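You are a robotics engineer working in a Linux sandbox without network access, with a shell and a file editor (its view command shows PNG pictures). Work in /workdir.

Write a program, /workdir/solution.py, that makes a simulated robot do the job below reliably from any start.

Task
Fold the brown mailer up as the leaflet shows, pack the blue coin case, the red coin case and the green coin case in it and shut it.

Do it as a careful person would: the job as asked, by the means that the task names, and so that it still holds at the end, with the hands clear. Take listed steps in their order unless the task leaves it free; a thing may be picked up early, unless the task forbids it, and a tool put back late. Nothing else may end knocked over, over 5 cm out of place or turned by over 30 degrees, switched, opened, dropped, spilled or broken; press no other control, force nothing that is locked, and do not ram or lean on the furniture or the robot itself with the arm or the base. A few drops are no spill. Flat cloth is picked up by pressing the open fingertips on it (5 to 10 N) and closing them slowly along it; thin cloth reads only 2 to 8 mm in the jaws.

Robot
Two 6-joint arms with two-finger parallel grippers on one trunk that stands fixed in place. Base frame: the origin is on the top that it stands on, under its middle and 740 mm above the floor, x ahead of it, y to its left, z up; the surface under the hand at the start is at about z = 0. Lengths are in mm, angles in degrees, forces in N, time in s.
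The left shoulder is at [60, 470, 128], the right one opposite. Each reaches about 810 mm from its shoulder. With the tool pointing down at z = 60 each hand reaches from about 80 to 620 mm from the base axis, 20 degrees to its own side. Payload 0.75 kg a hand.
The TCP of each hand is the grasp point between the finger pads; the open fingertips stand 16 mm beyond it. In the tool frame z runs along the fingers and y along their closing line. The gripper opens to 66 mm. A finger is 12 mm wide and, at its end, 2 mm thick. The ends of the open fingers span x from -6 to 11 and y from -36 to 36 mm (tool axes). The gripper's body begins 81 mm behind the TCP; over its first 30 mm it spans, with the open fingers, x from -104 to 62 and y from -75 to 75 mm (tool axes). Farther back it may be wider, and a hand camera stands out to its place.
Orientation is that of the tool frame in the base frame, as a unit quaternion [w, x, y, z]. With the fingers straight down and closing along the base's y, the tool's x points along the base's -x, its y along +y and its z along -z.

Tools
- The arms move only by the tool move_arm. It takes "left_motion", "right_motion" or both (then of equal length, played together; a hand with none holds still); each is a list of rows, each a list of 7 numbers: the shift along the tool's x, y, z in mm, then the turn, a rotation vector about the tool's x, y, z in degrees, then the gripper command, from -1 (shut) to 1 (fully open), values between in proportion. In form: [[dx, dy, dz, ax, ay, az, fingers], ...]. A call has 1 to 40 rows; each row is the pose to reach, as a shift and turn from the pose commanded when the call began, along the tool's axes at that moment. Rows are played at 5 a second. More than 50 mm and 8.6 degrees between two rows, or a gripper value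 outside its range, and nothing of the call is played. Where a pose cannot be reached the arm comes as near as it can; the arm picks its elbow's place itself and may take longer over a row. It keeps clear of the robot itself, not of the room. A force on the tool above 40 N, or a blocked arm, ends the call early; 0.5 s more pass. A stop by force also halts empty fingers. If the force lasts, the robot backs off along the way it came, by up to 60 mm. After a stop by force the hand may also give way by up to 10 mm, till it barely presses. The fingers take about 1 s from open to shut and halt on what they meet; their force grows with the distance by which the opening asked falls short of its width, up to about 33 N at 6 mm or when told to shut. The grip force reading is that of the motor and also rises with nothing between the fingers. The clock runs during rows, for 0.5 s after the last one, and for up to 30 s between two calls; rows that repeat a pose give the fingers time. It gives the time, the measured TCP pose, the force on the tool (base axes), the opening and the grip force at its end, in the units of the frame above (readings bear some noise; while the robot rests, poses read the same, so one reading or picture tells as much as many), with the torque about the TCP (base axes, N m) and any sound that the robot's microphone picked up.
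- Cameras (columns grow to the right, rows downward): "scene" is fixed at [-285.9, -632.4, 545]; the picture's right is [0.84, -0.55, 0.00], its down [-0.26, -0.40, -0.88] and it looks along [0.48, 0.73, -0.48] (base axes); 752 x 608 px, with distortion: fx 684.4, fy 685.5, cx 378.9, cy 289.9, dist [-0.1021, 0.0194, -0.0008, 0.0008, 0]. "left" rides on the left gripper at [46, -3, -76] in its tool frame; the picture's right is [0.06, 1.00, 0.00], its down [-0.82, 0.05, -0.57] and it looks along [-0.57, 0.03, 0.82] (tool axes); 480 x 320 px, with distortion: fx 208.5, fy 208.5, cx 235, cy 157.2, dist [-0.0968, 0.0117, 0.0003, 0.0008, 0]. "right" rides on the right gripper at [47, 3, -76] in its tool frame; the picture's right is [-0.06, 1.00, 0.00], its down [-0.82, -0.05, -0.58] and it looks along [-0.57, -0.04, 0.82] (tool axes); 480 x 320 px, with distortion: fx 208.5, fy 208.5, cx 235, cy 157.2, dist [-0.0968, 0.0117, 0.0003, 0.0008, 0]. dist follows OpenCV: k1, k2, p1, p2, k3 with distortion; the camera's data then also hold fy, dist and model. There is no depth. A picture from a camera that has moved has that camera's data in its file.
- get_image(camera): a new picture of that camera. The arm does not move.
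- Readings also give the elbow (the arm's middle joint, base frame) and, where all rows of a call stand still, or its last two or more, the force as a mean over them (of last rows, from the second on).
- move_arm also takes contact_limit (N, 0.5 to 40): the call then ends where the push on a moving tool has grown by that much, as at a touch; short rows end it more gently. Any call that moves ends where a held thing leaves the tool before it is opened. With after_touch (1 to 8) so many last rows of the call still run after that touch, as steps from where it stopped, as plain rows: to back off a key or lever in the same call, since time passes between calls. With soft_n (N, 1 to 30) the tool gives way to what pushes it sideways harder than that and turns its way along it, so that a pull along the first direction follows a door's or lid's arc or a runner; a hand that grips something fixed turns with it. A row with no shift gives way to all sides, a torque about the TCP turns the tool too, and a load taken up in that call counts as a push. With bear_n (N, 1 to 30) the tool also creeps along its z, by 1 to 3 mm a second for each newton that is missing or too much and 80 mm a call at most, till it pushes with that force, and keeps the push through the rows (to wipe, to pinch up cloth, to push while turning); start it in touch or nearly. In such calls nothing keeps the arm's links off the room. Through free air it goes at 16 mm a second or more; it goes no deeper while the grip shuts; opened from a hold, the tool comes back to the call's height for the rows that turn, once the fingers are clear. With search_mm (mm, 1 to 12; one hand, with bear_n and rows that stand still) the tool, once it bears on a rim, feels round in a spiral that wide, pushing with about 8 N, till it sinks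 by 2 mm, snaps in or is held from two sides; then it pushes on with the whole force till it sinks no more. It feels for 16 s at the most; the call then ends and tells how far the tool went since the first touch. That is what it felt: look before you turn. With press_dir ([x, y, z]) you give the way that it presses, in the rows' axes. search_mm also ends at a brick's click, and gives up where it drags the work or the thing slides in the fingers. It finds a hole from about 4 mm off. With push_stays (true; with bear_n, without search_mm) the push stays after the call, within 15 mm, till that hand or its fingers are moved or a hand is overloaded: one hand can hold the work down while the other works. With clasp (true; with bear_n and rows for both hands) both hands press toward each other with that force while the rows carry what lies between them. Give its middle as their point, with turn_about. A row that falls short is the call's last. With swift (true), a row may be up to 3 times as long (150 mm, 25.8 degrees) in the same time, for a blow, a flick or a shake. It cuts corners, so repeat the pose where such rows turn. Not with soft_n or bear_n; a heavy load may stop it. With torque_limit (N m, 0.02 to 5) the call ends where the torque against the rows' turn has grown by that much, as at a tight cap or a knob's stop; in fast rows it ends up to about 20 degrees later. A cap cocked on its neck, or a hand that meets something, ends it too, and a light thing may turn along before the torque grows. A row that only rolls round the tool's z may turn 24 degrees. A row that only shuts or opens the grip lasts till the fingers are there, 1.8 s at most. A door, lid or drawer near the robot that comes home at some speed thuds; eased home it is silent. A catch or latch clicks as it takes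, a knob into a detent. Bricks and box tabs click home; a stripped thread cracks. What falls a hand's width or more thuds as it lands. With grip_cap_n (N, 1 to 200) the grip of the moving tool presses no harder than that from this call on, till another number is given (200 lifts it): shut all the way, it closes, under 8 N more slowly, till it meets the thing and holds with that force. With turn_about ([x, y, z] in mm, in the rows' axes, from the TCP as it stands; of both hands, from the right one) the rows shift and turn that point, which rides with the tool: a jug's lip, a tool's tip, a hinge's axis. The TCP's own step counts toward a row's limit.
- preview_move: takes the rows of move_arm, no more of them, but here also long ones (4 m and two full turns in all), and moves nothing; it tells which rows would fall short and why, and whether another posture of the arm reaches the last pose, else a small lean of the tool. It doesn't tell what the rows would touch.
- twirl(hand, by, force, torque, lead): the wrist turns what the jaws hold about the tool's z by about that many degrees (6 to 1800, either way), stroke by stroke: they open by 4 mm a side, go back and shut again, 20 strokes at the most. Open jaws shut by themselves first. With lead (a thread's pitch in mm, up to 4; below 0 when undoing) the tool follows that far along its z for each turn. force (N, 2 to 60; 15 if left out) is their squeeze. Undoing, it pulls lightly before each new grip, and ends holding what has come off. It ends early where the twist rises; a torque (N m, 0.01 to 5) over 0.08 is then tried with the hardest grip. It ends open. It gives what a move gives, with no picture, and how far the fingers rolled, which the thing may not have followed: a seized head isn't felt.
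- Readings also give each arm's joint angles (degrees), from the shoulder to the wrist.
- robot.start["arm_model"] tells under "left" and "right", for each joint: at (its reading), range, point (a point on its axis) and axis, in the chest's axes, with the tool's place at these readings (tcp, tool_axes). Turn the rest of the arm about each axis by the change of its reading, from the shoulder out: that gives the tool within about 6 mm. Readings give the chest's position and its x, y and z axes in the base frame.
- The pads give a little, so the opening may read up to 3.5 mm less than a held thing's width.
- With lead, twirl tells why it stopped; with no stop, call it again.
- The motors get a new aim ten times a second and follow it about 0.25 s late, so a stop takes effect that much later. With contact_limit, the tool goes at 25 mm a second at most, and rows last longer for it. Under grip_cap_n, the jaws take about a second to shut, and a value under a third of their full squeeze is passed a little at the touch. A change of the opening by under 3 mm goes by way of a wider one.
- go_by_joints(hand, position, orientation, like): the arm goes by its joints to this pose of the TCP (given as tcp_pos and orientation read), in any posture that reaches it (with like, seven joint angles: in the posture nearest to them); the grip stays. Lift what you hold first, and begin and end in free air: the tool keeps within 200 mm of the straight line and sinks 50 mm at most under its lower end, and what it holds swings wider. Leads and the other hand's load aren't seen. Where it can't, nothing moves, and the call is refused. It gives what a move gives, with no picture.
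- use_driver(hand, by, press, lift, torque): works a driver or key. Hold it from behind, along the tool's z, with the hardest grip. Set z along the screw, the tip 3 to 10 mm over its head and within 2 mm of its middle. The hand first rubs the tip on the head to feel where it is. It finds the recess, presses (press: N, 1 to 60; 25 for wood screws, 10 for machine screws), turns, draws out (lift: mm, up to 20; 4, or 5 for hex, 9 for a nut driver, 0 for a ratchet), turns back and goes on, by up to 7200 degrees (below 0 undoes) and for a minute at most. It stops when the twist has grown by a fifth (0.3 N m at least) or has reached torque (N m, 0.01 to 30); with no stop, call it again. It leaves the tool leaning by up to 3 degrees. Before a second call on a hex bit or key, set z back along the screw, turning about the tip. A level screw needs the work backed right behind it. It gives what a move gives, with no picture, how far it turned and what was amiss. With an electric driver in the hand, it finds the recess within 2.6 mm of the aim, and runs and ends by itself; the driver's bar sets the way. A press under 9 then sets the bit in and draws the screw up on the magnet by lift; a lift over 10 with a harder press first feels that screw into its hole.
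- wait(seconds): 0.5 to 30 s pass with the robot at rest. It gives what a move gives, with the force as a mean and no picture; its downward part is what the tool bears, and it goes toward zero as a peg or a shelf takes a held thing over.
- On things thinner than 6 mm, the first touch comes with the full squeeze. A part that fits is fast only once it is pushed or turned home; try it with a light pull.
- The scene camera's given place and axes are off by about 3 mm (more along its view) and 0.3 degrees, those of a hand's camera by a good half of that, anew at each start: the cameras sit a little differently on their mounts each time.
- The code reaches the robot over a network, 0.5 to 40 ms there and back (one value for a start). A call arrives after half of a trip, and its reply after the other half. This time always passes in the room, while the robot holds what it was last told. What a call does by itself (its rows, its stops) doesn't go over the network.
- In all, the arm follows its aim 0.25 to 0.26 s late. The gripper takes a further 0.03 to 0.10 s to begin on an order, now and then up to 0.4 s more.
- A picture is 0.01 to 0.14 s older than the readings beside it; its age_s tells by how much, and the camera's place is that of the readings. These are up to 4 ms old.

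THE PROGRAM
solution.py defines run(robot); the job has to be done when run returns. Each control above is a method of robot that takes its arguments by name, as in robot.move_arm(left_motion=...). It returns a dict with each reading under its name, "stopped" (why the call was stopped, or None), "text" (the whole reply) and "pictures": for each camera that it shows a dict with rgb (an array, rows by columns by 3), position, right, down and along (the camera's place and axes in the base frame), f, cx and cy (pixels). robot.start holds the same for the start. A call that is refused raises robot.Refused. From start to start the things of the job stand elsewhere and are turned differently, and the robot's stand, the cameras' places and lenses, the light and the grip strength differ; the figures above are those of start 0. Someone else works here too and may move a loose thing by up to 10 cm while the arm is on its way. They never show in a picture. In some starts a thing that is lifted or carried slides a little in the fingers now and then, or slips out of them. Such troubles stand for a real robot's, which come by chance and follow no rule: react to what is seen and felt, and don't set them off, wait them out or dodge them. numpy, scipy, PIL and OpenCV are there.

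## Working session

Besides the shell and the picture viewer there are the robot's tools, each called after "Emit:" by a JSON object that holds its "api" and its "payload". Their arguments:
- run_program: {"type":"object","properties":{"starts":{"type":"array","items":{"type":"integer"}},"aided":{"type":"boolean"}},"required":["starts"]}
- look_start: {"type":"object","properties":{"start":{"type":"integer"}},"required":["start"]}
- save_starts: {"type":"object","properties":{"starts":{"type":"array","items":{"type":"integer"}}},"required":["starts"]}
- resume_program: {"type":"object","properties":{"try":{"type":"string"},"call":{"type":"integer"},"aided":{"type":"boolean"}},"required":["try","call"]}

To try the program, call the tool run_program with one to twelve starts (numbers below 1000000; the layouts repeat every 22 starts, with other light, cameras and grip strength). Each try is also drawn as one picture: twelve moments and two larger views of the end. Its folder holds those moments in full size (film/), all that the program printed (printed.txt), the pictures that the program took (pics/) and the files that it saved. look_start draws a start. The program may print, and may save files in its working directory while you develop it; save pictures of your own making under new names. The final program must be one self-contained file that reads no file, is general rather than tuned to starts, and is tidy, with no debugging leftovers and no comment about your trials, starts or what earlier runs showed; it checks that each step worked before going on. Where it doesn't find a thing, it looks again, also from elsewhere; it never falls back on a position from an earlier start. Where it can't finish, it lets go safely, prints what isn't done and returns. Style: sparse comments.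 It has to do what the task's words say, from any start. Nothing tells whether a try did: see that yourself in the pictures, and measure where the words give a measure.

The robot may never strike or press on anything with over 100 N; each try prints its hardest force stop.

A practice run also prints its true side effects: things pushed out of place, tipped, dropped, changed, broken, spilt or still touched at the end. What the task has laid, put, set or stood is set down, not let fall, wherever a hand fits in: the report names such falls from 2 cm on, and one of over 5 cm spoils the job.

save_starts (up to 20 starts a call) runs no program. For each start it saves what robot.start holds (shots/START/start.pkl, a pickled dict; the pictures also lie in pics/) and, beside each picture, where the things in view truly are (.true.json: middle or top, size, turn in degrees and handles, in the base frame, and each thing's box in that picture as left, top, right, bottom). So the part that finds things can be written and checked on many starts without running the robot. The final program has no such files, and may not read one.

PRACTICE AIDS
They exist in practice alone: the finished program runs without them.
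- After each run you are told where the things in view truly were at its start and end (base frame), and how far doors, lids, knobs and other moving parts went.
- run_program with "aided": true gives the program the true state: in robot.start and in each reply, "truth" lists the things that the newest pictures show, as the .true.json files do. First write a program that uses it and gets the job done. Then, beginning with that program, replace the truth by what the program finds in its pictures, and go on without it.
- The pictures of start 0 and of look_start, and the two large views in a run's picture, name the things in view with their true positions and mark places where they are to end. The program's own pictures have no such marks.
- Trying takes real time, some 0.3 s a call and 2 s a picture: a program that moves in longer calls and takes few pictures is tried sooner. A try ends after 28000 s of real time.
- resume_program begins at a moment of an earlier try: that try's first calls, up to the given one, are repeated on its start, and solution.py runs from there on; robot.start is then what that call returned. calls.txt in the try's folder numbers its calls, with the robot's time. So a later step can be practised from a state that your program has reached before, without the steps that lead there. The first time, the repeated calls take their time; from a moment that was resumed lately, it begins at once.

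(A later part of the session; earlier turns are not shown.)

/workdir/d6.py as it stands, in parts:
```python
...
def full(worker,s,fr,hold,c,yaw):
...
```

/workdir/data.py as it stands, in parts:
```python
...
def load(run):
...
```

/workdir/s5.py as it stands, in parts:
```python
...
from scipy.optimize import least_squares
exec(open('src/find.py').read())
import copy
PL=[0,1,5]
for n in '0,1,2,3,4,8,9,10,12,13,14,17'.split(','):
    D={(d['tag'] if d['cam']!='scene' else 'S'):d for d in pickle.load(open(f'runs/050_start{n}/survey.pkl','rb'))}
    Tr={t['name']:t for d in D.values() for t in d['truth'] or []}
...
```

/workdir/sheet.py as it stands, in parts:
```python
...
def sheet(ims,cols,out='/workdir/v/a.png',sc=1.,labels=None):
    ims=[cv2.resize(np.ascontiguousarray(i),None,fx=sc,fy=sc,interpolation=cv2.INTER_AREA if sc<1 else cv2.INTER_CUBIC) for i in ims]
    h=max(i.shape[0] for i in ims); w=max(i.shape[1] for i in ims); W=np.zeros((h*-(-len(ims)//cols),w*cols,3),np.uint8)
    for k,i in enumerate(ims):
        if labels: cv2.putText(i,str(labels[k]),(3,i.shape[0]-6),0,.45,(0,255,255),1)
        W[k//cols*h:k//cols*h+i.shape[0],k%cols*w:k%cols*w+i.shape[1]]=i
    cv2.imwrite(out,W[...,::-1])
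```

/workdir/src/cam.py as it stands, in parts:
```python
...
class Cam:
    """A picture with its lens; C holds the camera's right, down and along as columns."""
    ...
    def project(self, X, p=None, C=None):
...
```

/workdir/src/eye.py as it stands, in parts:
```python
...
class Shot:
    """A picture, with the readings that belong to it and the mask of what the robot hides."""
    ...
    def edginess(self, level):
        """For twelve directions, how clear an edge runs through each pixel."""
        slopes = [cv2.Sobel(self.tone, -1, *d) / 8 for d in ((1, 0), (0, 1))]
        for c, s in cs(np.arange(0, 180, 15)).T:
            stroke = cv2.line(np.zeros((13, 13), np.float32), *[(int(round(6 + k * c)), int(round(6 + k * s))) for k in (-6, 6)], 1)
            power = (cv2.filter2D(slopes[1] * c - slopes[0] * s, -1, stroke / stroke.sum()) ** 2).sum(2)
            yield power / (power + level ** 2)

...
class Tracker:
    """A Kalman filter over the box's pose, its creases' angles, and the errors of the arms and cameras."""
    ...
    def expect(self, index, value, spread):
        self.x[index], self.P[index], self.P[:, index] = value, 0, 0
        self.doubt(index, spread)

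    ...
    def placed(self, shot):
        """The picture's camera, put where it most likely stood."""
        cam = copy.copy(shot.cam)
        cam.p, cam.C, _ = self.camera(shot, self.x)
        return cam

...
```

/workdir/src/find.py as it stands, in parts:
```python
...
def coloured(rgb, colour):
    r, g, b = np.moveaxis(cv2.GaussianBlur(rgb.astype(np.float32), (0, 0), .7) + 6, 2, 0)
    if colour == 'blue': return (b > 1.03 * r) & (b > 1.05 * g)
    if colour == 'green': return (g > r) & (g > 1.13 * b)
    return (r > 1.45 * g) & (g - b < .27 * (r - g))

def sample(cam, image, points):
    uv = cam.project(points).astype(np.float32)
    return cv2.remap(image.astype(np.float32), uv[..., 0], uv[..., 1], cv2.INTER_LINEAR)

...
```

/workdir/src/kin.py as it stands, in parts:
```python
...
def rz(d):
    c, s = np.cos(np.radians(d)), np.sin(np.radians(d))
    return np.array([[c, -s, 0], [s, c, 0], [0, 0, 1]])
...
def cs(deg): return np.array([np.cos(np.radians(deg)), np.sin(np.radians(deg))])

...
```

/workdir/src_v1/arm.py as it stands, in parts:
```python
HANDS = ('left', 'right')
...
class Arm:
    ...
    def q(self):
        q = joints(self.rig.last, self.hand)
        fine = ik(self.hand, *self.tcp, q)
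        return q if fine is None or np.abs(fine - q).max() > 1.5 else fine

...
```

```bash
cd /workdir && cat t3.py; cat t6.py; cat sheet.py; OMP_NUM_THREADS=1 python3 s2.py 0,1,2; cat runs/036_start7/notes.txt | cut -c1-230 | head -60
```

```text
"""Fits every logged hand picture with the true box state; stores camera poses."""
from tv import *
out=[]
chains=[['034_start5'],['034_start17'],['035_start6'],['036_start14'],['036_start7','042','047','048'],['034_start7','037'],['036_start7','043'],['036_start7','042','047','048','049']]
done=set()
for ch in chains:
    known={}
    for run in ch:
        D=load(run)
        if run=='049': known.update({('wing',-1):0,'tuck':1,'lid':6.5,'back':85})
        for d in D:
            now={name_of(t['name']):t['now'] for t in d['truth'] or [] if 'now' in t and t['name'].startswith('brown mailer')}
            known.update(now); d['angles']=dict(known); d['fresh']=set(now)
            if run in done or d['cam']=='scene' or not d['box']: continue
            fresh=any(t['name']=='brown mailer' for t in d['truth'] or [])
            T=Tracker(); truth_state(d,T); tilt=d['box']['tilt']; T.x[2]=max(d['box']['centre'][2]-2,0)
            if not fresh or tilt>2: continue
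            T.doubt(BOX,[.3,.3,.3+tilt,.15+tilt,.15+tilt,.3])
            for n,i in ANGLE.items(): T.doubt([i],.3 if n in now else 3)
            s=Shot(d['cam'],d['pic'],d['read']); x,P,panel,share=T.fit([s])
            if len(share)<40: continue
            out.append(dict(d,x=x,P=P,n_pts=len(share),share=share.mean(),score=T.score,truth=None))
        done.add(run)
pickle.dump(out,open('/tmp/fits.pkl','wb')); print(len(out))
"""Regression of the arm's error model."""
from tv import *
F=pickle.load(open('/tmp/fits.pkl','rb'))
def lev(hand,q):
    pts,axes,p,R=chain(hand,q)
    links=np.array([pts[2]-pts[1],pts[3]-pts[2],p-pts[3],R[:,0]*100])
    return axes@np.cross(links,[0,0,-1]).T/300
rows=[]
for d in F:
    h=d['cam']; T=Tracker(); s=Shot(h,d['pic'],d['read'])
    p0,C0,M=T.camera(s,np.zeros(SIZE))
    # twist about the camera
    G=np.eye(6); G[:3,3:]=-np.array([[0,-p0[2],p0[1]],[p0[2],0,-p0[0]],[-p0[1],p0[0],0]]); G[3:]*=180/np.pi
    M=M@G.T
    t=M.T@d['x']; Sp=M.T@d['P']@M; S0=M.T@T.P@M
    L=np.linalg.inv(Sp)-np.linalg.inv(S0); w,V=np.linalg.eigh(L); L=(V*np.maximum(w,1e-4))@V.T
    z=np.linalg.solve(L,np.linalg.solve(Sp,t))
    rows.append(dict(key=(d['run'].split('_')[1],h),h=h,q=s.q,z=z,t=t,S=np.linalg.inv(L),Mz=M[ZERO[h]].T,Mm=M[MOUNT[h]].T,lev=lev(h,s.q),F=np.array(d['read'][h+'_ft_force']),tag=d['tag'],run=d['run'],share=d['share'],n=d['n_pts'],gap=d['read'][h+'_finger_gap'],x=d['x']))
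pickle.dump(rows,open('/tmp/rows.pkl','wb'))
for r in rows:
    if r['share']>.45 and r['run'][:3] in('034','035','036'): print(r['run'],r['h'][0],f"{r['tag'][:16]:16s}",r['q'].round(0),'t',r['t'],'dq',r['x'][ZERO[r['h']]]+r['x'][PLAY[r['h']]],r['n'],round(r['share'],2))
import cv2,numpy as np
def sheet(ims,cols,out='/workdir/v/a.png',sc=1.,labels=None):
    ims=[cv2.resize(np.ascontiguousarray(i),None,fx=sc,fy=sc,interpolation=cv2.INTER_AREA if sc<1 else cv2.INTER_CUBIC) for i in ims]
    h=max(i.shape[0] for i in ims); w=max(i.shape[1] for i in ims); W=np.zeros((h*-(-len(ims)//cols),w*cols,3),np.uint8)
    for k,i in enumerate(ims):
        if labels: cv2.putText(i,str(labels[k]),(3,i.shape[0]-6),0,.45,(0,255,255),1)
        W[k//cols*h:k//cols*h+i.shape[0],k%cols*w:k%cols*w+i.shape[1]]=i
    cv2.imwrite(out,W[...,::-1])
0    A [-4.2  8.5  2.8] S [-3.4  3.   0.8] 176/0.67 B [-1.7  3.4  0.8] 168/0.64 C [-1.3  2.6  0.8] 159/0.67 D [-1.6  2.4  0.7] 163/0.71 E [-1.7  2.   0.8] 213/0.66
      L [ 1.1  0.4  0.1 -4.1 -0.5  2.4] [0.9 0.4 0.4] R [-0.3  0.1 -0.1  2.  -0.5  1. ] [0.2 0.2 0.6] sd [2.4 1.6 0.3]
1    A [-12.   -6.7   3.9] S [-7.8 -5.1  0.5] 142/0.57 B [-10.6  -3.9   0.6] 185/0.63 C [-9.3 -2.5  0.6] 158/0.68 D [-10.1  -0.6   0.5] 165/0.65 E [-10.1  -0.    0.5] 159/0.66
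      L [-0.1 -0.2 -0.3  0.1  3.1 -5.8] [ 0.3  1.1 -0.5] R [-0.8 -0.2  0.5  3.2  1.7 -0.5] [ 0.  0. -1.] sd [2.3 1.8 0.3]
2    A [-9.3 -6.8 -2.6] S [-11.   -3.6   0.1] 185/0.62 B [-10.3  -4.1   0.1] 171/0.65 C [-9.5 -4.6  0. ] 163/0.64 D [-6.9 -3.8  0.3] 161/0.71 E [-6.2 -2.9  0.4] 200/0.67
      L [-0.8 -0.2  0.   2.3  1.6  0.3] [ 1.1  0.8 -0.6] R [ 1.5  0.5  0.6 -3.6 -0.8  1.4] [-0.8 -0.7  0.6] sd [2.5 1.5 0.3]
== free_of_cloth 0 0.0
[1] start t=0.0 [127.0, 150.0, 2.0] -85.0 0 
       cloth [432.0, 130.0, 10.0] [[385.0, 322.0], [374.0, -63.0], [503.0, -63.0], [478.0, 325.0]] [[385.0, 322.0, 1.0], [360.0, -60.0, 4.0], [503.0, -63.0, 1.0], [478.0, 325.0, 2.0]]
[14] cloth held t=12.3 [127.0, 151.0, 2.0] -85.0 0 
       l tip [286.1   0.6   1.7] miss [ 0.1  0.6 -0.3] F [-1.  -0.2  9.7] gap 65.5 shift [ 0.   0.  -1.8]
       r tip [ 82.8 -21.3   2.4] miss [-0.6  1.1 -0.6] F [ 2.1  6.9 22.8] gap 0.0 shift [ 2.   0.  -5.6]
[17] drawn out t=14.2 [41.0, 143.0, 1.0] -81.0 0 
       cloth [414.0, 133.0, 7.0] [[331.0, 307.0], [359.0, -42.0], [500.0, -62.0], [477.0, 322.0]] [[331.0, 307.0, 5.0], [326.0, -45.0, 14.0], [500.0, -62.0, 1.0], [477.0, 322.0, 2.0]]
       l tip [286.    0.5   1.7] miss [ 0.   0.5 -0.3] F [-2.3 -1.3 11.4] gap 65.5 shift [ 0.   0.  -1.8]
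       r tip [-16.9 -17.9   3.2] miss [17.3 -5.8  0.2] F [ 7.5 11.1 12.4] gap 0.0 shift [ 2.   0.  -5.6]
[20] drawn out t=15.2 [17.0, 143.0, 2.0] -80.0 0 
       cloth [409.0, 136.0, 6.0] [[331.0, 306.0], [343.0, -28.0], [489.0, -65.0], [476.0, 321.0]] [[331.0, 306.0, 6.0], [306.0, -32.0, 13.0], [489.0, -65.0, 1.0], [476.0, 321.0, 2.0]]
       l tip [371.4 -26.    1.7] miss [ 0.1  0.5 -0.3] F [-1.2 -1.3 12.1] gap 65.5 shift [ 0.   0.  -1.8]
       r tip [ 33.9 -17.3   3. ] miss [14.4 -6.1 -0. ] F [ 6.9 10.1 12.1] gap 0.0 shift [ 2.   0.  -5.6]
[27] drawn out t=25.4 [13.0, 144.0, 2.0] -80.0 0 
       l tip [ 20.    9.5 100. ] miss [-0.  -0.5  0. ] F [-2.7 -6.1  1.7] gap 66.1 shift [ 0.   0.  -1.8]
       r tip [ 175.7 -288.2  148. ] miss [ 0.1 -0.3 -2. ] F [ 5.1  4.9 -0.9] gap 65.8 shift [ 2.   0.  -5.6]
== lay_out 27 25.4
[33] dragged by [10. 71.] t=31.2 [24.0, 215.0, 1.0] -83.0 0 
       l tip [46.2 86.9  2.4] miss [ 0.9 -1.  -0.6] F [ -2.6 -10.9  10.8] gap 0.0 shift [ 0.   0.  -3.1]
       r tip [ 179.2 -290.4  148.3] miss [-0.2 -0.8 -1.7] F [ 3.7  3.3 -0.7] gap 65.8 shift [ 2.   0.  -5.6]
[35] dragged by [-8.1 -3. ] t=32.0 [18.0, 215.0, 2.0] -83.0 0 
       l tip [16.2 21.4  2.6] miss [ 7.3  3.3 -0.4] F [11.2 10.4 23.8] gap 0.0 shift [ 0.   0.  -3.1]
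       r tip [ 174.6 -349.8  148.3] miss [-0.2 -0.9 -1.7] F [ 3.7  3.9 -1.3] gap 65.8 shift [ 2.   0.  -5.6]
== front_wall 36 32.9
[47] holding t=43.7 [15.0, 218.0, 2.0] -83.0 0 
       l tip [-110.4  -27.6   53.4] miss [-2.5 -0.6  2.2] F [3.9 2.7 0.9] gap 49.4 shift [ 0.   0.  -3.1]
       r tip [ 22.2 -30.6   2.8] miss [ 0.2  1.4 -0.2] F [ 2.1 10.8 15.8] gap 0.0 shift [ 2.   0.  -8.7]
[49] begun t=46.4 [15.0, 218.0, 5.0] -83.0 4 back=3.7 front=12.9
       l tip [-80.8 -26.   26.5] miss [-1.7  1.  -2.6] F [-8.7 -5.5 -5.8] gap 50.1 shift [ 0.   0.  -3.1]
       r tip [ 25.1 -34.4   4.7] miss [0.5 1.  1.7] F [ 2.7  6.5 17.7] gap 0.0 shift [ 2.   0.  -8.7]
[52] held t=56.0 [16.0, 217.0, 2.0] -83.0 0 front=143.4 Lfront ear=-19.4 Rfront ear=-19.4
       l tip [-11.9 -25.7  34.2] miss [-3.9  1.3  2.1] F [-6.7  1.   9.8] gap 25.9 shift [ 0.   0.  -3.1]
       r tip [ 26.  -35.6   2.8] miss [ 1.4 -0.2 -0.2] F [ 2.4  3.7 17.4] gap 0.0 shift [ 2.   0.  -8.7]
[55] front free t=59.9 [16.0, 217.0, 2.0] -83.0 0 front=83.5 Lfront ear=-6.2 Rfront ear=-6.2
       l tip [-69.9  -9.7  85. ] miss [ 0.1  0.3 -0. ] F [-4.2 -5.3 -1.1] gap 33.7 shift [ 0.   0.  -3.1]
       r tip [ 26.  -35.7   2.8] miss [ 1.4 -0.3 -0.2] F [ 2.2  4.1 16.7] gap 0.0 shift [ 2.   0.  -8.7]
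== to_station 55 59.9
[61] pinched t=67.5 [19.0, 215.0, 2.0] -84.0 0 front=88.2 Lfront ear=-6.2 Rfront ear=-6.2
       l tip [-54.8  46.3  31.3] miss [0.7 1.3 1.3] F [ 2.5  1.2 13.5] gap 1.9 shift [ 0.   0.  -3.1]
       r tip [ 173.1 -224.3   88.2] miss [-1.3 -3.4 -1.8] F [ 3.   5.1 -2.6] gap 0.0 shift [ 2.   0.  -8.7]
[63] shifted to [ 55. 194.  21.] t=69.3 [59.0, 193.0, 2.0] -69.0 0 front=89.5 Lfront ear=-6.2 Rfront ear=-6.2
       l tip [-54.6  47.1  31.5] miss [0.9 2.1 1.5] F [ 3.1  6.6 -0.7] gap 1.8 shift [ 0.   0.  -3.1]
       r tip [  84.7 -223.    88.2] miss [-2.3 -3.2 -1.8] F [ 4.   4.5 -1.2] gap 0.0 shift [ 2.   0.  -8.7]
== crease_back 63 69.3
[74] half t=78.1 [61.0, 192.0, 15.0] -69.0 13 back=13.3 front=85.9 Lfront ear=-6.2 Rfront ear=-6.2 Router=2.1
       l tip [-45.5  45.3  56.5] miss [-1.6  0.3 -1.3] F [-6.2 -4.8 -3.2] gap 1.8 shift [ 0.   0.  -3.1]
       r tip [ 84.2 -56.4   2.6] miss [ 0.2  1.6 -0.4] F [ 3.7  3.2 16.3] gap 0.0 shift [ 2.   0.  -7.1]
[77] top t=79.2 [66.0, 194.0, 28.0] -69.0 28 back=28.0 front=80.8 Lfront ear=-6.2 Rfront ear=-6.2 Router=3.6
       l tip [-29.   46.4  81.6] miss [-3.4  1.4  0.1] F [-6.6 -5.  -1.7] gap 1.8 shift [ 0.   0.  -3.1]
       r tip [ 84.4 -56.4   2.7] miss [ 0.4  1.6 -0.3] F [ 3.9  4.7 15.9] gap 0.0 shift [ 2.   0.  -7.1]
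[83] creased t=84.2 [59.0, 190.0, 2.0] -69.0 0 back=7.6 front=89.7 Lfront ear=-6.2 Louter=0.9 Rfront ear=-6.2 Router=0.9
       l tip [-56.4  44.4  31.7] miss [-0.9 -0.6  1.7] F [4.9 5.2 0.4] gap 1.8 shift [ 0.   0.  -3.1]
       r tip [  39.5 -164.9   59.4] miss [-0.5  0.1 -0.6] F [ 7.   7.1 -2.2] gap 0.0 shift [ 2.   0.  -7.1]
[87] released t=87.2 [59.0, 189.0, 9.0] -69.0 8 front=83.7 Lfront ear=-6.2 Louter=0.8 Rfront ear=-6.2
       l tip [-55.3  45.9  85.2] miss [0.2 0.9 0.2] F [-0.4 -0.5 -5.3] gap 24.7 shift [ 0.   0.  -3.1]
       r tip [  39.5 -165.3   59.8] miss [-0.5 -0.3 -0.2] F [ 5.4  6.7 -2.5] gap 0.0 shift [ 2.   0.  -7.1]
== back_wall 87 87.2
[93] side held t=94.0 [58.0, 189.0, 2.0] -69.0 0 back=7.5 front=83.5 Rfront ear=-6.2
       l tip [250.2 -33.8  88.3] miss [ 0.8  1.8 -1.3] F [-1.3  2.2  1. ] gap 50.3 shift [ 0.   0.  -3.1]
```

```bash
cd /workdir && cat > s7.py <<'EOF'
from tv import *
exec(open('src/find.py').read())
PL=[0,1,5]
ims=[];labs=[]
for n in '0,1,2,3,4,8,9,10,12,13,14,17'.split(','):
    D={(d['tag'] if d['cam']!='scene' else 'S'):d for d in pickle.load(open(f'runs/050_start{n}/survey.pkl','rb'))}
    Tr={t['name']:t for d in D.values() for t in d['truth'] or []}
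    m=Tr['brown mailer']; true=np.array([*m['centre'][:2],(m['yaw']+270)%360-180])
    T=Tracker(); S={k:Shot(d['cam'],d['pic'],d['read']) for k,d in D.items()}; T.expect(PL,true,[.3,.3,.3])
    for k in 'SCABDE':
        for h in HANDS: T.expect(PLAY[h],0,PLAY_SPREAD)
        x,P,panel,share=T.fit([S[k]])
        if len(share)>30 and share.mean()>.48: T.x,T.P=x,P
    for h in HANDS: T.expect(PLAY[h],0,PLAY_SPREAD)
    line=f'{n:2} {true}'
    for k in 'ACD':
        cam=T.placed(S[k]); xs=np.arange(-130,0,.5); ys=np.arange(90,350,2.)
        grid=np.stack([*np.meshgrid(xs,ys),np.zeros((len(ys),len(xs)))],2)
        ims.append(np.uint8(sample(cam,cam.rgb,grid)).repeat(2,0)[:,::2]); labs.append(n+k)
        origin,B=T.box(T.x); cell=np.clip(np.round((((grid-origin)@B)[...,:2]+[140,220])*2),0,879).astype(int)
        bare=cv2.erode(np.uint8(SHEET[cell[...,1],cell[...,0]]<0),np.ones((5,21)))*(sample(cam,S[k].unhidden,grid)>.99)
        slope=np.gradient(sample(cam,S[k].tone,grid),axis=1)*cv2.erode(bare,np.ones((1,5)))[...,None]
        out=[]
        for a in (slice(0,65),slice(65,130)):
            p=np.linalg.norm(slope[a].sum(0),axis=1)/(bare[a].sum(0)+15); p=gaussian_filter1d(p,1.5); i=p.argmax(); q=p.copy(); q[max(0,i-12):i+12]=0
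            out.append(f'{xs[i]:.1f}({p[i]*100:.1f}/{q.max()*100:.1f})')
        line+=f' {k} '+' '.join(out)
    cam=T.placed(S['B']); rim=np.array([(255,-84),(272,-77)]+[(279,v) for v in range(-60,61,10)]+[(272,77),(255,84)],float)
    red=sample(cam,coloured(cam.rgb,'red'),(np.c_[rim,np.full(len(rim),2)]@B.T+origin)[None])[0]
    print(line,''.join('#' if r>.5 else '.' for r in red))
sheet(ims,12,labels=labs)
EOF
OMP_NUM_THREADS=1 python3 s7.py
```

```text
0  [119. 211.  21.] A -119.5(1.8/1.1) -64.5(4.2/1.4) C -64.5(3.1/1.0) -63.5(1.9/0.9) D -64.5(7.2/2.0) -64.0(6.0/2.2) ########.........
1  [ 56. 194. -18.] A -130.0(0.0/0.0) -66.0(4.3/0.9) C -93.5(1.1/0.9) -63.5(3.7/0.6) D -109.0(1.3/1.3) -62.5(5.1/2.0) .................
2  [107. 254.  26.] A -8.0(0.8/0.5) -64.5(5.9/0.9) C -61.0(5.1/1.1) -62.0(3.6/1.2) D -65.5(6.9/2.0) -66.5(6.3/2.2) .................
3  [122. 155.  11.] A -7.5(0.4/0.2) -65.0(6.0/0.7) C -65.5(6.3/1.2) -64.0(4.9/0.8) D -65.0(4.6/1.3) -63.5(3.7/1.5) #########...###..
4  [ 29. 206.  11.] A -119.5(0.4/0.1) -63.5(2.8/0.9) C -105.0(1.6/0.5) -105.0(1.7/0.3) D -94.5(1.6/1.0) -106.5(2.2/2.0) .................
8  [ 64. 169. -19.] A -121.5(0.7/0.1) -64.0(5.5/0.8) C -65.5(3.5/1.1) -64.5(3.2/0.9) D -65.0(3.2/1.3) -65.0(3.7/1.6) .................
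9  [106. 166.  15.] A -120.5(1.4/0.7) -65.0(5.7/1.2) C -64.0(5.4/1.3) -63.5(3.0/0.8) D -63.5(6.7/2.0) -64.0(5.1/2.2) #####............
10 [ 60. 206.  28.] A -23.5(0.3/0.1) -118.5(1.6/0.8) C -63.5(5.3/1.2) -94.5(0.9/0.5) D -64.5(5.8/1.7) -92.5(1.8/0.9) .................
12 [ 90. 258.  26.] A -124.5(0.8/0.4) -65.0(5.9/0.9) C -64.5(5.8/1.2) -65.5(3.7/1.2) D -65.0(5.1/1.4) -64.0(4.3/2.0) .................
13 [ 93. 196.  17.] A -5.5(0.4/0.4) -65.0(4.7/0.8) C -63.5(4.9/1.1) -63.5(4.3/0.5) D -62.0(4.7/1.5) -61.5(4.0/1.7) .................
14 [ 58. 242.  36.] A -124.0(0.6/0.3) -103.0(1.0/0.8) C -64.0(4.7/1.1) -98.5(1.0/0.3) D -62.5(5.8/1.7) -86.5(0.7/0.6) .................
17 [136. 144. -14.] A -11.0(0.6/0.6) -64.5(5.2/1.4) C -63.0(5.2/1.2) -63.0(2.8/0.4) D -65.5(6.0/2.0) -65.5(4.3/2.2) .################
```

View /workdir/v/a.png

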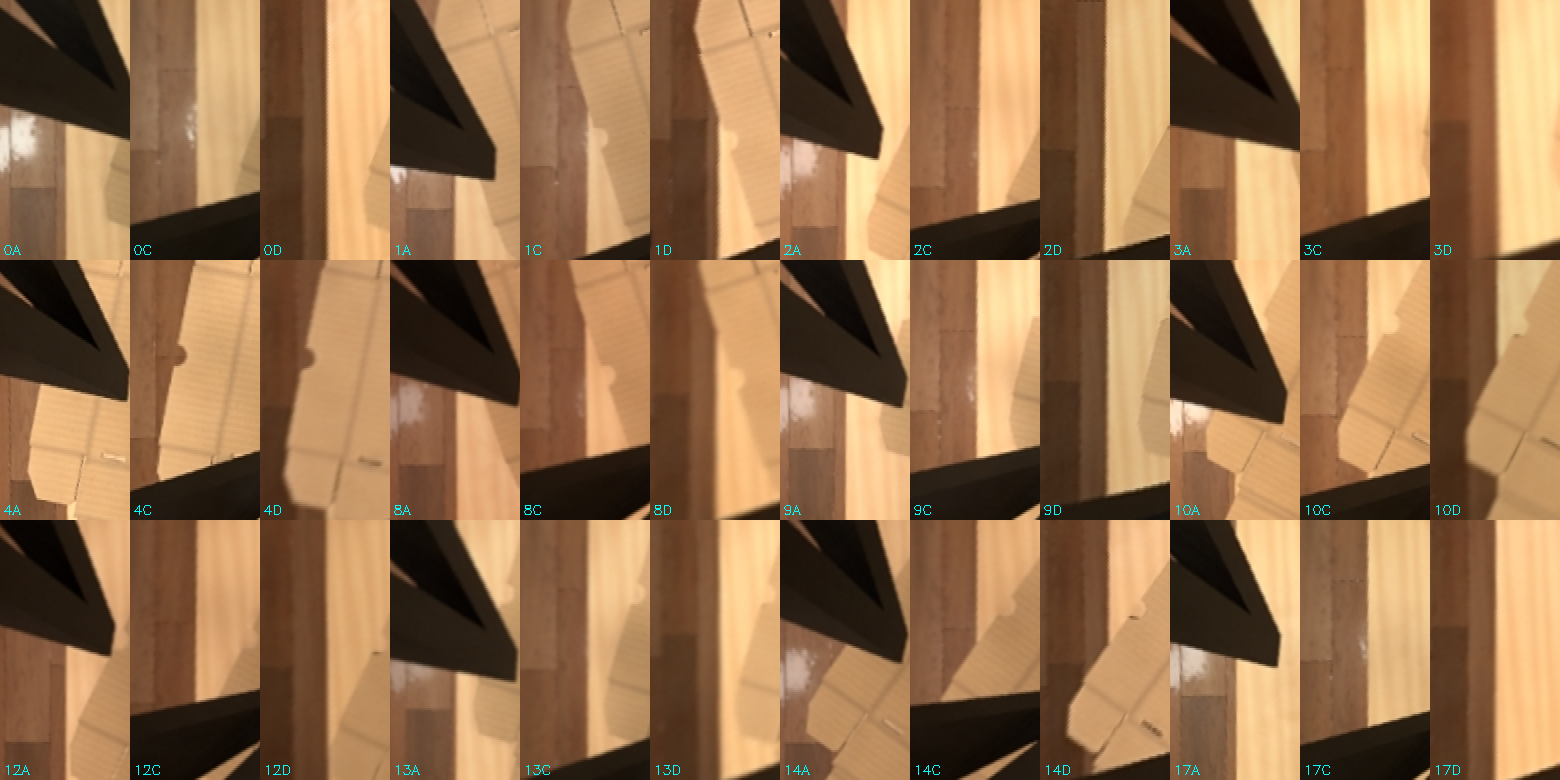

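```bash
cd /workdir && cat > s8.py <<'EOF'
from tv import *
exec(open('src/find.py').read())
ims=[];labs=[]
for n in '0,2,9,12'.split(','):
    D={(d['tag'] if d['cam']!='scene' else 'S'):d for d in pickle.load(open(f'runs/050_start{n}/survey.pkl','rb'))}
    T={t['name']:t for d in D.values() for t in d['truth'] or []}
    for k in 'FGS':
        c=Cam(D[k]['pic']); uv=c.project(np.array(T['red coin case']['centre'])).astype(int)
        im=np.pad(c.rgb,((200,200),(200,200),(0,0))); u,v=np.clip(uv,0,[c.w,c.h])+200
        im=im[v-90:v+90,u-125:u+125]; ims.append(im.copy()); labs.append(n+k)
        ims.append(np.uint8(np.dstack([coloured(im,c) for c in ('red','green','blue')])*255)); labs.append('')
sheet(ims,6,labels=labs)
EOF
OMP_NUM_THREADS=1 python3 s8.py
```

```text
(no output)
```

View /workdir/v/a.png

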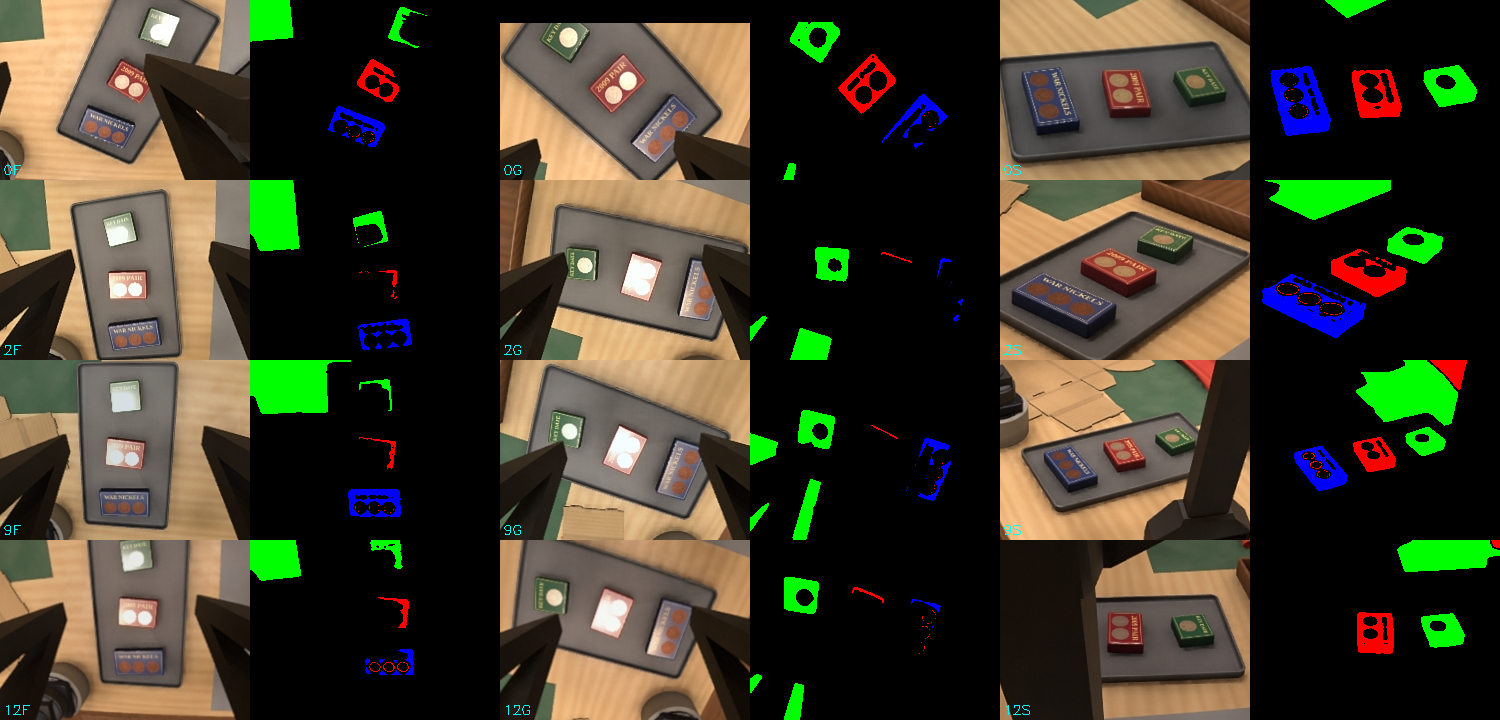

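```bash
cd /workdir && cat > src/find.py <<'EOF'

CASES = {'blue': (84, 46), 'red': (60, 44), 'green': (44, 44)}
CASE_HEIGHT = 16

def coloured(rgb, colour):
    r, g, b = np.moveaxis(cv2.GaussianBlur(rgb.astype(np.float32), (0, 0), .7) + 6, 2, 0)
    if colour == 'blue': return (b > 1.03 * r) & (b > 1.05 * g)
    if colour == 'green': return (g > r) & (g > 1.13 * b)
    return (r > 1.45 * g) & (g - b < .27 * (r - g))

def sample(cam, image, points):
    uv = cam.project(points).astype(np.float32)
    return cv2.remap(image.astype(np.float32), uv[..., 0], uv[..., 1], cv2.INTER_LINEAR)

def plane(xs, ys, z): return np.stack([*np.meshgrid(xs, ys), np.full((len(ys), len(xs)), z)], 2)

def table_edge(tracker, shots):
    """Where the table begins, along x."""
    xs, slope = np.arange(-110, -20, .5), 0
    grid, (origin, B) = plane(xs, np.arange(60, 380, 2.), 0), tracker.box(tracker.x)
    cell = np.clip(np.round((((grid - origin) @ B)[..., :2] + [140, 220]) * 2), 0, 879).astype(int)
    for shot in shots:
        cam = tracker.placed(shot)
        bare = cv2.erode(np.uint8((SHEET[cell[..., 1], cell[..., 0]] < 0) & (sample(cam, shot.unhidden, grid) > .99)), np.ones((5, 21)))
        slope += (np.gradient(sample(cam, shot.tone, grid), axis=1) * bare[..., None]).sum(0)
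    return xs[np.argmax(gaussian_filter1d(np.linalg.norm(slope, axis=1), 3))]

class CaseView:
    """A picture that is searched for coin cases."""
    def __init__(self, shot, cam):
        self.cam, self.unhidden = cam, shot.unhidden
        self.masks = {colour: coloured(cam.rgb, colour) * shot.unhidden for colour in CASES}
        self.maps = np.array([np.where(shot.unhidden > 0, edge, .3) for edge in shot.edginess(.06)])

    def spots(self, colour, floor):
        """Places where a patch of this colour about as large as a case lies."""
        grid = plane(np.arange(-90, 460, 3.), np.arange(-480, 400, 3.), floor + 12)
        plan, r = sample(self.cam, self.masks[colour], grid), 3 * np.hypot(*np.mgrid[-24:25, -24:25])
        disc, ring = r < 48, (r > 58) & (r < 72)
        lump = cv2.filter2D(cv2.GaussianBlur(plan, (0, 0), 3), -1, disc / disc.sum() - 1.2 * ring / ring.sum())
        top = (lump == cv2.dilate(lump, np.ones((19, 19)))) & (lump > .03)
        return grid[top][np.argsort(-lump[top])[:3], :2]

    def scan(self, colour, floor, place, steps, turns):
        view, half, parts = (self.cam.p - [*place[:2], floor]) @ rz(place[2]), np.array(CASES[colour]) / 2, []
        for out in cs(np.arange(0, 360, 90)).T:
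            along = np.array([-out[1], out[0]])
            for z in [CASE_HEIGHT] + [0] * bool(view[:2] @ out > .15 * view[2]):
                parts += [[*(out + t * along) * half, floor + z, *along, 0] for t in np.linspace(-.8, .8, 9)]
        return scan(self.cam, self.maps, *np.split(np.array(parts), 2, 1), place, place[2], steps, turns)[0]

    def fit(self, colour, floor, spot, yaws, reach):
        """The best fit of a case's outline near a spot: how well its edges and its colour match, and its place."""
        best = max((self.scan(colour, floor, [*spot, yaw], np.arange(-reach, reach + 1, 2.), np.arange(-12, 15, 6.)) for yaw in yaws), key=lambda f: f[0])
        edges, *place = self.scan(colour, floor, best[1:], np.arange(-3, 3.1, .5), np.arange(-5, 5.1, 1))
        top = plane(*[np.linspace(-k, k, 20) / 2 for k in CASES[colour]], floor + 10) @ rz(place[2]).T + [*place[:2], 0]
        shares = {c: sample(self.cam, mask, top).mean() for c, mask in self.masks.items()}
        return edges, shares.pop(colour) - max(shares.values()), np.array(place)

def find_case(views, colour, floor):
    """The place and bearing of a coin case, or None."""
    found = [(.95, None)]
    for view in views:
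        for spot in view.spots(colour, floor):
            edges, tint, place = view.fit(colour, floor, spot, range(0, 180, 30), 22)
            if edges > .6 and tint > .1: found.append((edges + min(tint, .4), place))
    return max(found, key=lambda f: f[0])[1]
EOF
cat > s5.py <<'EOF'
from tv import *
exec(open('src/find.py').read())
PL=[0,1,5]
for n in '0,1,2,3,4,8,9,10,12,13,14,17'.split(','):
    D={(d['tag'] if d['cam']!='scene' else 'S'):d for d in pickle.load(open(f'runs/050_start{n}/survey.pkl','rb'))}
    Tr={t['name']:t for d in D.values() for t in d['truth'] or []}
    m=Tr['brown mailer']; true=np.array([*m['centre'][:2],(m['yaw']+270)%360-180])
    T=Tracker(); S={k:Shot(d['cam'],d['pic'],d['read']) for k,d in D.items()}; T.expect(PL,true,[.3,.3,.3])
    for k in 'SCAGFDE':
        for h in HANDS: T.expect(PLAY[h],0,PLAY_SPREAD)
        x,P,panel,share=T.fit([S[k]])
        if len(share)>30 and share.mean()>.48: T.x,T.P=x,P
    for h in HANDS: T.expect(PLAY[h],0,PLAY_SPREAD)
    print('edge',table_edge(T,[S[k] for k in 'ACD']))
    for k in 'SFG':
        V=CaseView(S[k],T.placed(S[k])); line=f'{n:2} {k}'
        for c in CASES:
            t=Tr[c+' coin case']; t0=time.time(); per=90 if c=='green' else 180; line+=' | '+c[0]
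            err=lambda x:np.r_[x[:2]-t["centre"][:2],(x[2]-t["yaw"]+per/2)%per-per/2].round(0).astype(int).tolist()
            for spot in V.spots(c,4):
                e,sh,x=V.fit(c,4,spot,range(0,180,30),22)
                if e>.5 and sh>.05: line+=f' {e:.2f} {sh:.2f} {err(x)}'
        print(line.replace(', ',','))
print(time.time()-t0)
EOF
OMP_NUM_THREADS=1 python3 s5.py
```

```text
edge -65.0
0  S | b 0.84 0.64 [0,0,0] 0.81 0.07 [-38,244,-67] 0.63 0.07 [-49,240,70] | r 0.63 0.97 [282,198,-30] 0.84 1.00 [286,527,-51] 0.95 0.60 [-1,0,2] | g 0.90 0.81 [-1,0,2]
0  F | b 0.87 0.48 [0,0,1] | r 0.76 0.36 [0,3,0] | g 0.55 0.95 [18,188,20]
0  G | b 0.83 0.27 [0,0,-1] | r 0.68 0.84 [307,200,-17] 0.96 0.58 [1,1,1] | g 0.51 0.96 [188,186,22] 0.56 0.95 [236,186,27] 0.68 0.57 [0,2,-2]
edge -63.0
1  S | b 0.70 0.33 [0,8,7] | r 0.95 0.63 [0,0,-1] 0.68 0.77 [286,180,-57] 0.87 1.00 [307,492,-58] | g 0.55 0.95 [158,126,5] 0.68 0.91 [280,348,-33] 0.89 0.77 [0,0,-1]
1  F | b 0.69 0.31 [-4,0,-2] | r 0.96 0.59 [-3,0,1] | g
1  G | b 0.90 0.39 [-4,2,0] | r 0.94 0.46 [-4,0,-2] | g 0.55 0.49 [380,79,-19] 0.88 0.43 [-4,2,0] 0.52 0.23 [170,134,-42]
edge -64.5
2  S | b 0.83 0.53 [-1,0,0] | r 0.95 0.60 [0,0,0] 0.68 0.59 [264,179,-13] 0.86 1.00 [264,467,75] | g 0.81 0.61 [131,540,0] 0.90 0.76 [-2,-1,3]
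2  F | b 0.87 0.40 [1,0,0] | r 0.57 0.67 [236,207,-9] 0.62 0.23 [160,-336,4] | g 0.52 0.76 [123,128,24]
2  G | b | r | g 0.54 0.88 [-4,142,-12] 0.81 0.68 [0,0,1]
edge -65.5
3  S | b 0.86 0.54 [0,0,1] | r 0.86 0.99 [312,466,72] 0.96 0.64 [0,1,1] 0.62 0.97 [306,116,-51] | g 0.58 0.89 [148,483,-44] 0.52 0.92 [31,490,-26] 0.90 0.78 [-2,0,2]
3  F | b 0.82 0.08 [0,2,-1] | r 0.86 0.14 [-2,1,0] | g 0.79 0.12 [0,2,1]
3  G | b | r 0.58 0.94 [296,119,-75] | g 0.78 0.32 [2,1,2]
edge -64.5
4  S | b 0.90 0.44 [1,0,2] | r 0.96 0.62 [1,0,0] 0.71 0.72 [240,180,-5] 0.91 1.00 [248,494,-31] | g 0.53 0.94 [132,463,-13] 0.90 0.76 [0,-1,-1]
4  F | b | r | g
4  G | b 0.83 0.26 [2,-2,-1] | r 0.91 0.11 [4,-2,0] | g 0.82 0.66 [1,0,-1] 0.51 0.19 [30,251,-25] 0.64 0.54 [277,220,24]
edge -64.5
8  S | b 0.84 0.06 [0,0,-1] | r 0.68 0.79 [239,198,-24] 0.70 0.80 [255,536,48] 0.88 0.46 [-10,-6,-89] | g 0.51 0.86 [98,273,-23] 0.57 0.87 [166,462,-16]
8  F | b | r 0.90 0.33 [0,-1,2] | g
8  G | b 0.61 0.07 [8,-1,0] | r 0.92 0.39 [0,-2,0] | g 0.59 0.89 [303,224,1] 0.81 0.31 [0,-1,-2]
edge -64.0
9  S | b 0.91 0.63 [0,-2,0] | r 0.64 0.95 [252,198,89] 0.96 0.69 [0,0,0] 0.81 1.00 [287,387,-13] | g 0.62 0.97 [76,472,20] 0.92 0.81 [-1,0,-2]
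9  F | b 0.88 0.56 [1,-2,1] | r 0.92 0.15 [1,-2,1] | g 0.55 0.96 [72,60,-6] 0.50 0.93 [0,96,8]
9  G | b 0.71 0.17 [1,-1,-1] | r 0.71 0.97 [320,116,3] | g 0.52 0.96 [172,59,-6] 0.56 0.95 [237,59,-8] 0.78 0.52 [2,1,-1]
edge -64.5
10 S | b 0.80 0.48 [2,2,-1] | r 0.73 0.90 [188,456,-76] 0.62 0.79 [173,124,-27] 0.96 0.71 [0,2,-1] | g
10 F | b 0.73 0.37 [2,3,0] | r | g 0.55 0.95 [98,-18,-7]
10 G | b 0.81 0.52 [2,0,2] | r 0.57 0.98 [246,124,82] 0.89 0.36 [2,0,1] | g 0.55 0.95 [241,-20,-2] 0.52 0.30 [21,200,-9]
edge -65.5
12 S | b | r 0.97 0.71 [-1,-4,1] 0.70 0.69 [267,182,-79] 0.87 0.99 [296,514,9] | g 0.92 0.83 [-2,-4,-2]
12 F | b 0.86 0.14 [3,2,0] | r 0.92 0.19 [3,0,-1] | g
12 G | b | r | g 0.83 0.67 [5,1,0]
edge -63.0
13 S | b 0.68 0.22 [0,18,-25] | r 0.72 0.64 [262,199,17] 0.95 0.55 [-2,-2,0] 0.91 1.00 [272,510,-69] | g 0.83 0.43 [292,520,41] 0.91 0.72 [-2,-2,-1]
13 F | b | r 0.74 0.34 [-2,2,-3] | g 0.53 0.96 [150,118,32]
13 G | b | r 0.64 0.55 [322,218,-37] 0.92 0.33 [-2,2,-1] | g 0.53 0.94 [372,116,41] 0.51 0.63 [146,258,41] 0.51 0.42 [147,122,34]
edge -63.5
14 S | b 0.88 0.36 [9,8,4] | r 0.96 0.56 [10,8,-1] 0.72 0.75 [299,192,-57] 0.81 0.36 [189,-332,24] | g 0.62 1.00 [262,575,-21] 0.54 0.92 [277,458,40]
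14 F | b 0.85 0.18 [0,0,-1] | r 0.55 0.23 [176,-337,11] 0.95 0.13 [0,0,0] | g
14 G | b 0.75 0.37 [1,1,0] | r | g 0.60 0.30 [411,128,16] 0.78 0.37 [0,0,1]
edge -64.5
17 S | b 0.90 0.60 [0,-2,1] | r 0.67 0.64 [245,135,-48] 0.97 0.65 [0,0,0] 0.79 0.99 [277,472,10] | g 0.62 1.00 [210,510,6] 0.72 0.90 [286,510,-45]
17 F | b 0.75 0.49 [-2,2,-3] | r 0.76 0.40 [0,4,0] | g 0.57 0.92 [150,114,-8]
17 G | b 0.85 0.53 [-2,0,0] | r 0.72 0.98 [299,165,-6] 0.95 0.55 [-1,0,0] | g 0.52 0.97 [362,113,-12]
0.29339599609375
```

```bash
cd /workdir && python3 - <<'EOF'
s=open('src/find.py').read()
s=s.replace("np.arange(-480, 400, 3.)","np.arange(-430, 400, 3.)")
s=s.replace("disc / disc.sum() - 1.2 * ring / ring.sum()","disc / disc.sum() - 1.6 * ring / ring.sum()")
s=s.replace("""        return edges, shares.pop(colour) - max(shares.values()), np.array(place)
""","""        around = np.c_[cs(np.arange(0, 360, 10)).T * (np.array(CASES[colour]) * .7 + 14), np.full(36, floor + 10)] @ rz(place[2]).T + [*place[:2], 0]
        return edges, shares.pop(colour) - max(shares.values()) - 2 * sample(self.cam, self.masks[colour], around[None]).mean(), np.array(place)
""")
open('src/find.py','w').write(s)
EOF
OMP_NUM_THREADS=1 python3 s5.py | grep -v edge
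```

```text
0  S | b 0.84 0.64 [0,0,0] | r 0.95 0.60 [-1,0,2] | g 0.90 0.81 [-1,0,2] 0.65 0.44 [161,596,8] 0.66 0.25 [225,186,36]
0  F | b 0.87 0.48 [0,0,1] | r 0.76 0.36 [0,3,0] | g 0.55 0.15 [18,188,20] 0.90 0.34 [0,1,1]
0  G | b 0.83 0.27 [0,0,-1] | r 0.72 0.71 [308,202,-18] 0.96 0.58 [1,1,1] | g 0.56 0.57 [236,186,27] 0.68 0.57 [0,2,-2]
1  S | b 0.69 0.33 [0,7,6] | r 0.95 0.62 [0,0,-1] | g 0.89 0.72 [0,0,-1]
1  F | b 0.69 0.31 [-4,0,-2] | r 0.96 0.59 [-3,0,1] | g 0.89 0.75 [-2,2,-2]
1  G | b 0.90 0.39 [-4,2,0] | r 0.94 0.46 [-4,0,-2] | g 0.55 0.38 [380,79,-19] 0.88 0.43 [-4,2,0] 0.52 0.17 [170,134,-42]
2  S | b 0.83 0.53 [-1,0,0] | r 0.95 0.55 [0,0,0] | g 0.90 0.76 [-2,-1,0]
2  F | b 0.87 0.40 [1,0,0] | r 0.57 0.44 [236,207,-9] 0.94 0.09 [0,0,-1] | g 0.86 0.45 [2,-2,0]
2  G | b | r | g 0.54 0.58 [-4,142,-12] 0.81 0.68 [0,0,1]
3  S | b 0.86 0.54 [0,0,1] | r 0.96 0.64 [0,1,1] 0.86 0.22 [312,466,72] | g 0.52 0.48 [31,490,-26] 0.90 0.78 [-2,0,2]
3  F | b 0.82 0.08 [0,2,-1] | r 0.86 0.14 [-2,1,0] | g 0.78 0.11 [0,1,1]
3  G | b | r 0.58 0.64 [296,119,-75] | g 0.78 0.32 [2,1,2]
4  S | b 0.90 0.44 [1,0,2] | r 0.96 0.62 [1,0,0] | g 0.90 0.76 [0,-1,-1]
4  F | b | r | g 0.71 0.58 [2,2,-2]
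4  G | b 0.83 0.26 [2,-2,-1] | r 0.91 0.11 [4,-2,0] | g 0.82 0.66 [1,0,-1] 0.64 0.51 [277,220,24]
8  S | b 0.84 0.06 [0,0,-1] | r 0.88 0.46 [-10,-6,-89] 0.68 0.07 [239,198,-24] | g
8  F | b | r 0.90 0.33 [0,-1,2] | g
8  G | b | r 0.92 0.39 [0,-2,0] | g 0.59 0.67 [303,224,1] 0.81 0.31 [0,-1,-2]
9  S | b 0.91 0.63 [0,-2,0] | r 0.96 0.69 [0,0,0] 0.64 0.29 [252,198,89] | g 0.62 0.35 [76,472,20] 0.92 0.81 [-1,0,-2]
9  F | b 0.88 0.56 [1,-2,1] | r 0.92 0.15 [1,-2,1] | g
9  G | b 0.72 0.17 [2,-2,1] | r 0.71 0.63 [320,116,3] | g 0.52 0.26 [168,60,-6] 0.56 0.57 [237,59,-8] 0.78 0.52 [2,1,-1]
10 S | b 0.80 0.48 [2,2,-1] | r 0.96 0.71 [0,2,-1] 0.62 0.07 [173,124,-27] 0.72 0.06 [188,458,44] | g 0.91 0.83 [0,1,-1]
10 F | b 0.73 0.37 [2,3,0] | r | g 0.55 0.50 [98,-18,-7] 0.82 0.74 [0,1,1]
10 G | b 0.81 0.52 [2,0,2] | r 0.57 0.67 [246,124,82] 0.89 0.36 [2,0,1] | g 0.55 0.58 [241,-20,-2]
12 S | b | r 0.97 0.71 [-1,-4,1] | g 0.92 0.83 [-2,-4,-2] 0.53 0.16 [-4,161,0]
12 F | b 0.86 0.14 [3,2,0] | r 0.92 0.19 [3,0,-1] | g 0.59 0.48 [116,404,-10] 0.83 0.41 [4,2,-2]
12 G | b | r | g 0.83 0.67 [5,1,0]
13 S | b 0.68 0.22 [0,18,-25] | r 0.95 0.55 [-2,-2,0] | g 0.84 0.05 [292,521,41] 0.91 0.72 [-2,-2,-1] 0.77 0.31 [260,366,-10]
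13 F | b | r 0.74 0.34 [-2,2,-3] | g 0.86 0.79 [-2,0,0] 0.61 0.50 [264,360,25] 0.53 0.15 [150,118,32]
13 G | b | r 0.92 0.33 [-2,2,-1] | g 0.53 0.27 [366,116,41] 0.51 0.40 [146,258,41] 0.52 0.25 [146,121,36]
14 S | b 0.88 0.36 [9,8,4] | r 0.96 0.56 [10,8,-1] 0.70 0.12 [259,212,-11] | g 0.61 0.21 [264,573,-20] 0.91 0.75 [7,8,0]
14 F | b 0.85 0.18 [0,0,-1] | r 0.95 0.13 [0,0,0] | g 0.90 0.71 [0,0,1]
14 G | b 0.75 0.37 [1,1,0] | r | g 0.60 0.19 [411,128,16] 0.78 0.37 [0,0,1]
17 S | b 0.90 0.60 [0,-2,1] | r 0.97 0.66 [0,0,0] | g 0.71 0.06 [284,507,-44] 0.72 0.66 [-2,-2,-2]
17 F | b 0.75 0.49 [-2,2,-3] | r 0.76 0.40 [0,4,0] | g 0.89 0.76 [-2,1,-2]
17 G | b 0.85 0.53 [-2,0,0] | r 0.72 0.60 [299,165,-6] 0.95 0.55 [-1,0,0] | g 0.89 0.76 [-2,0,1]
0.28878355026245117
```

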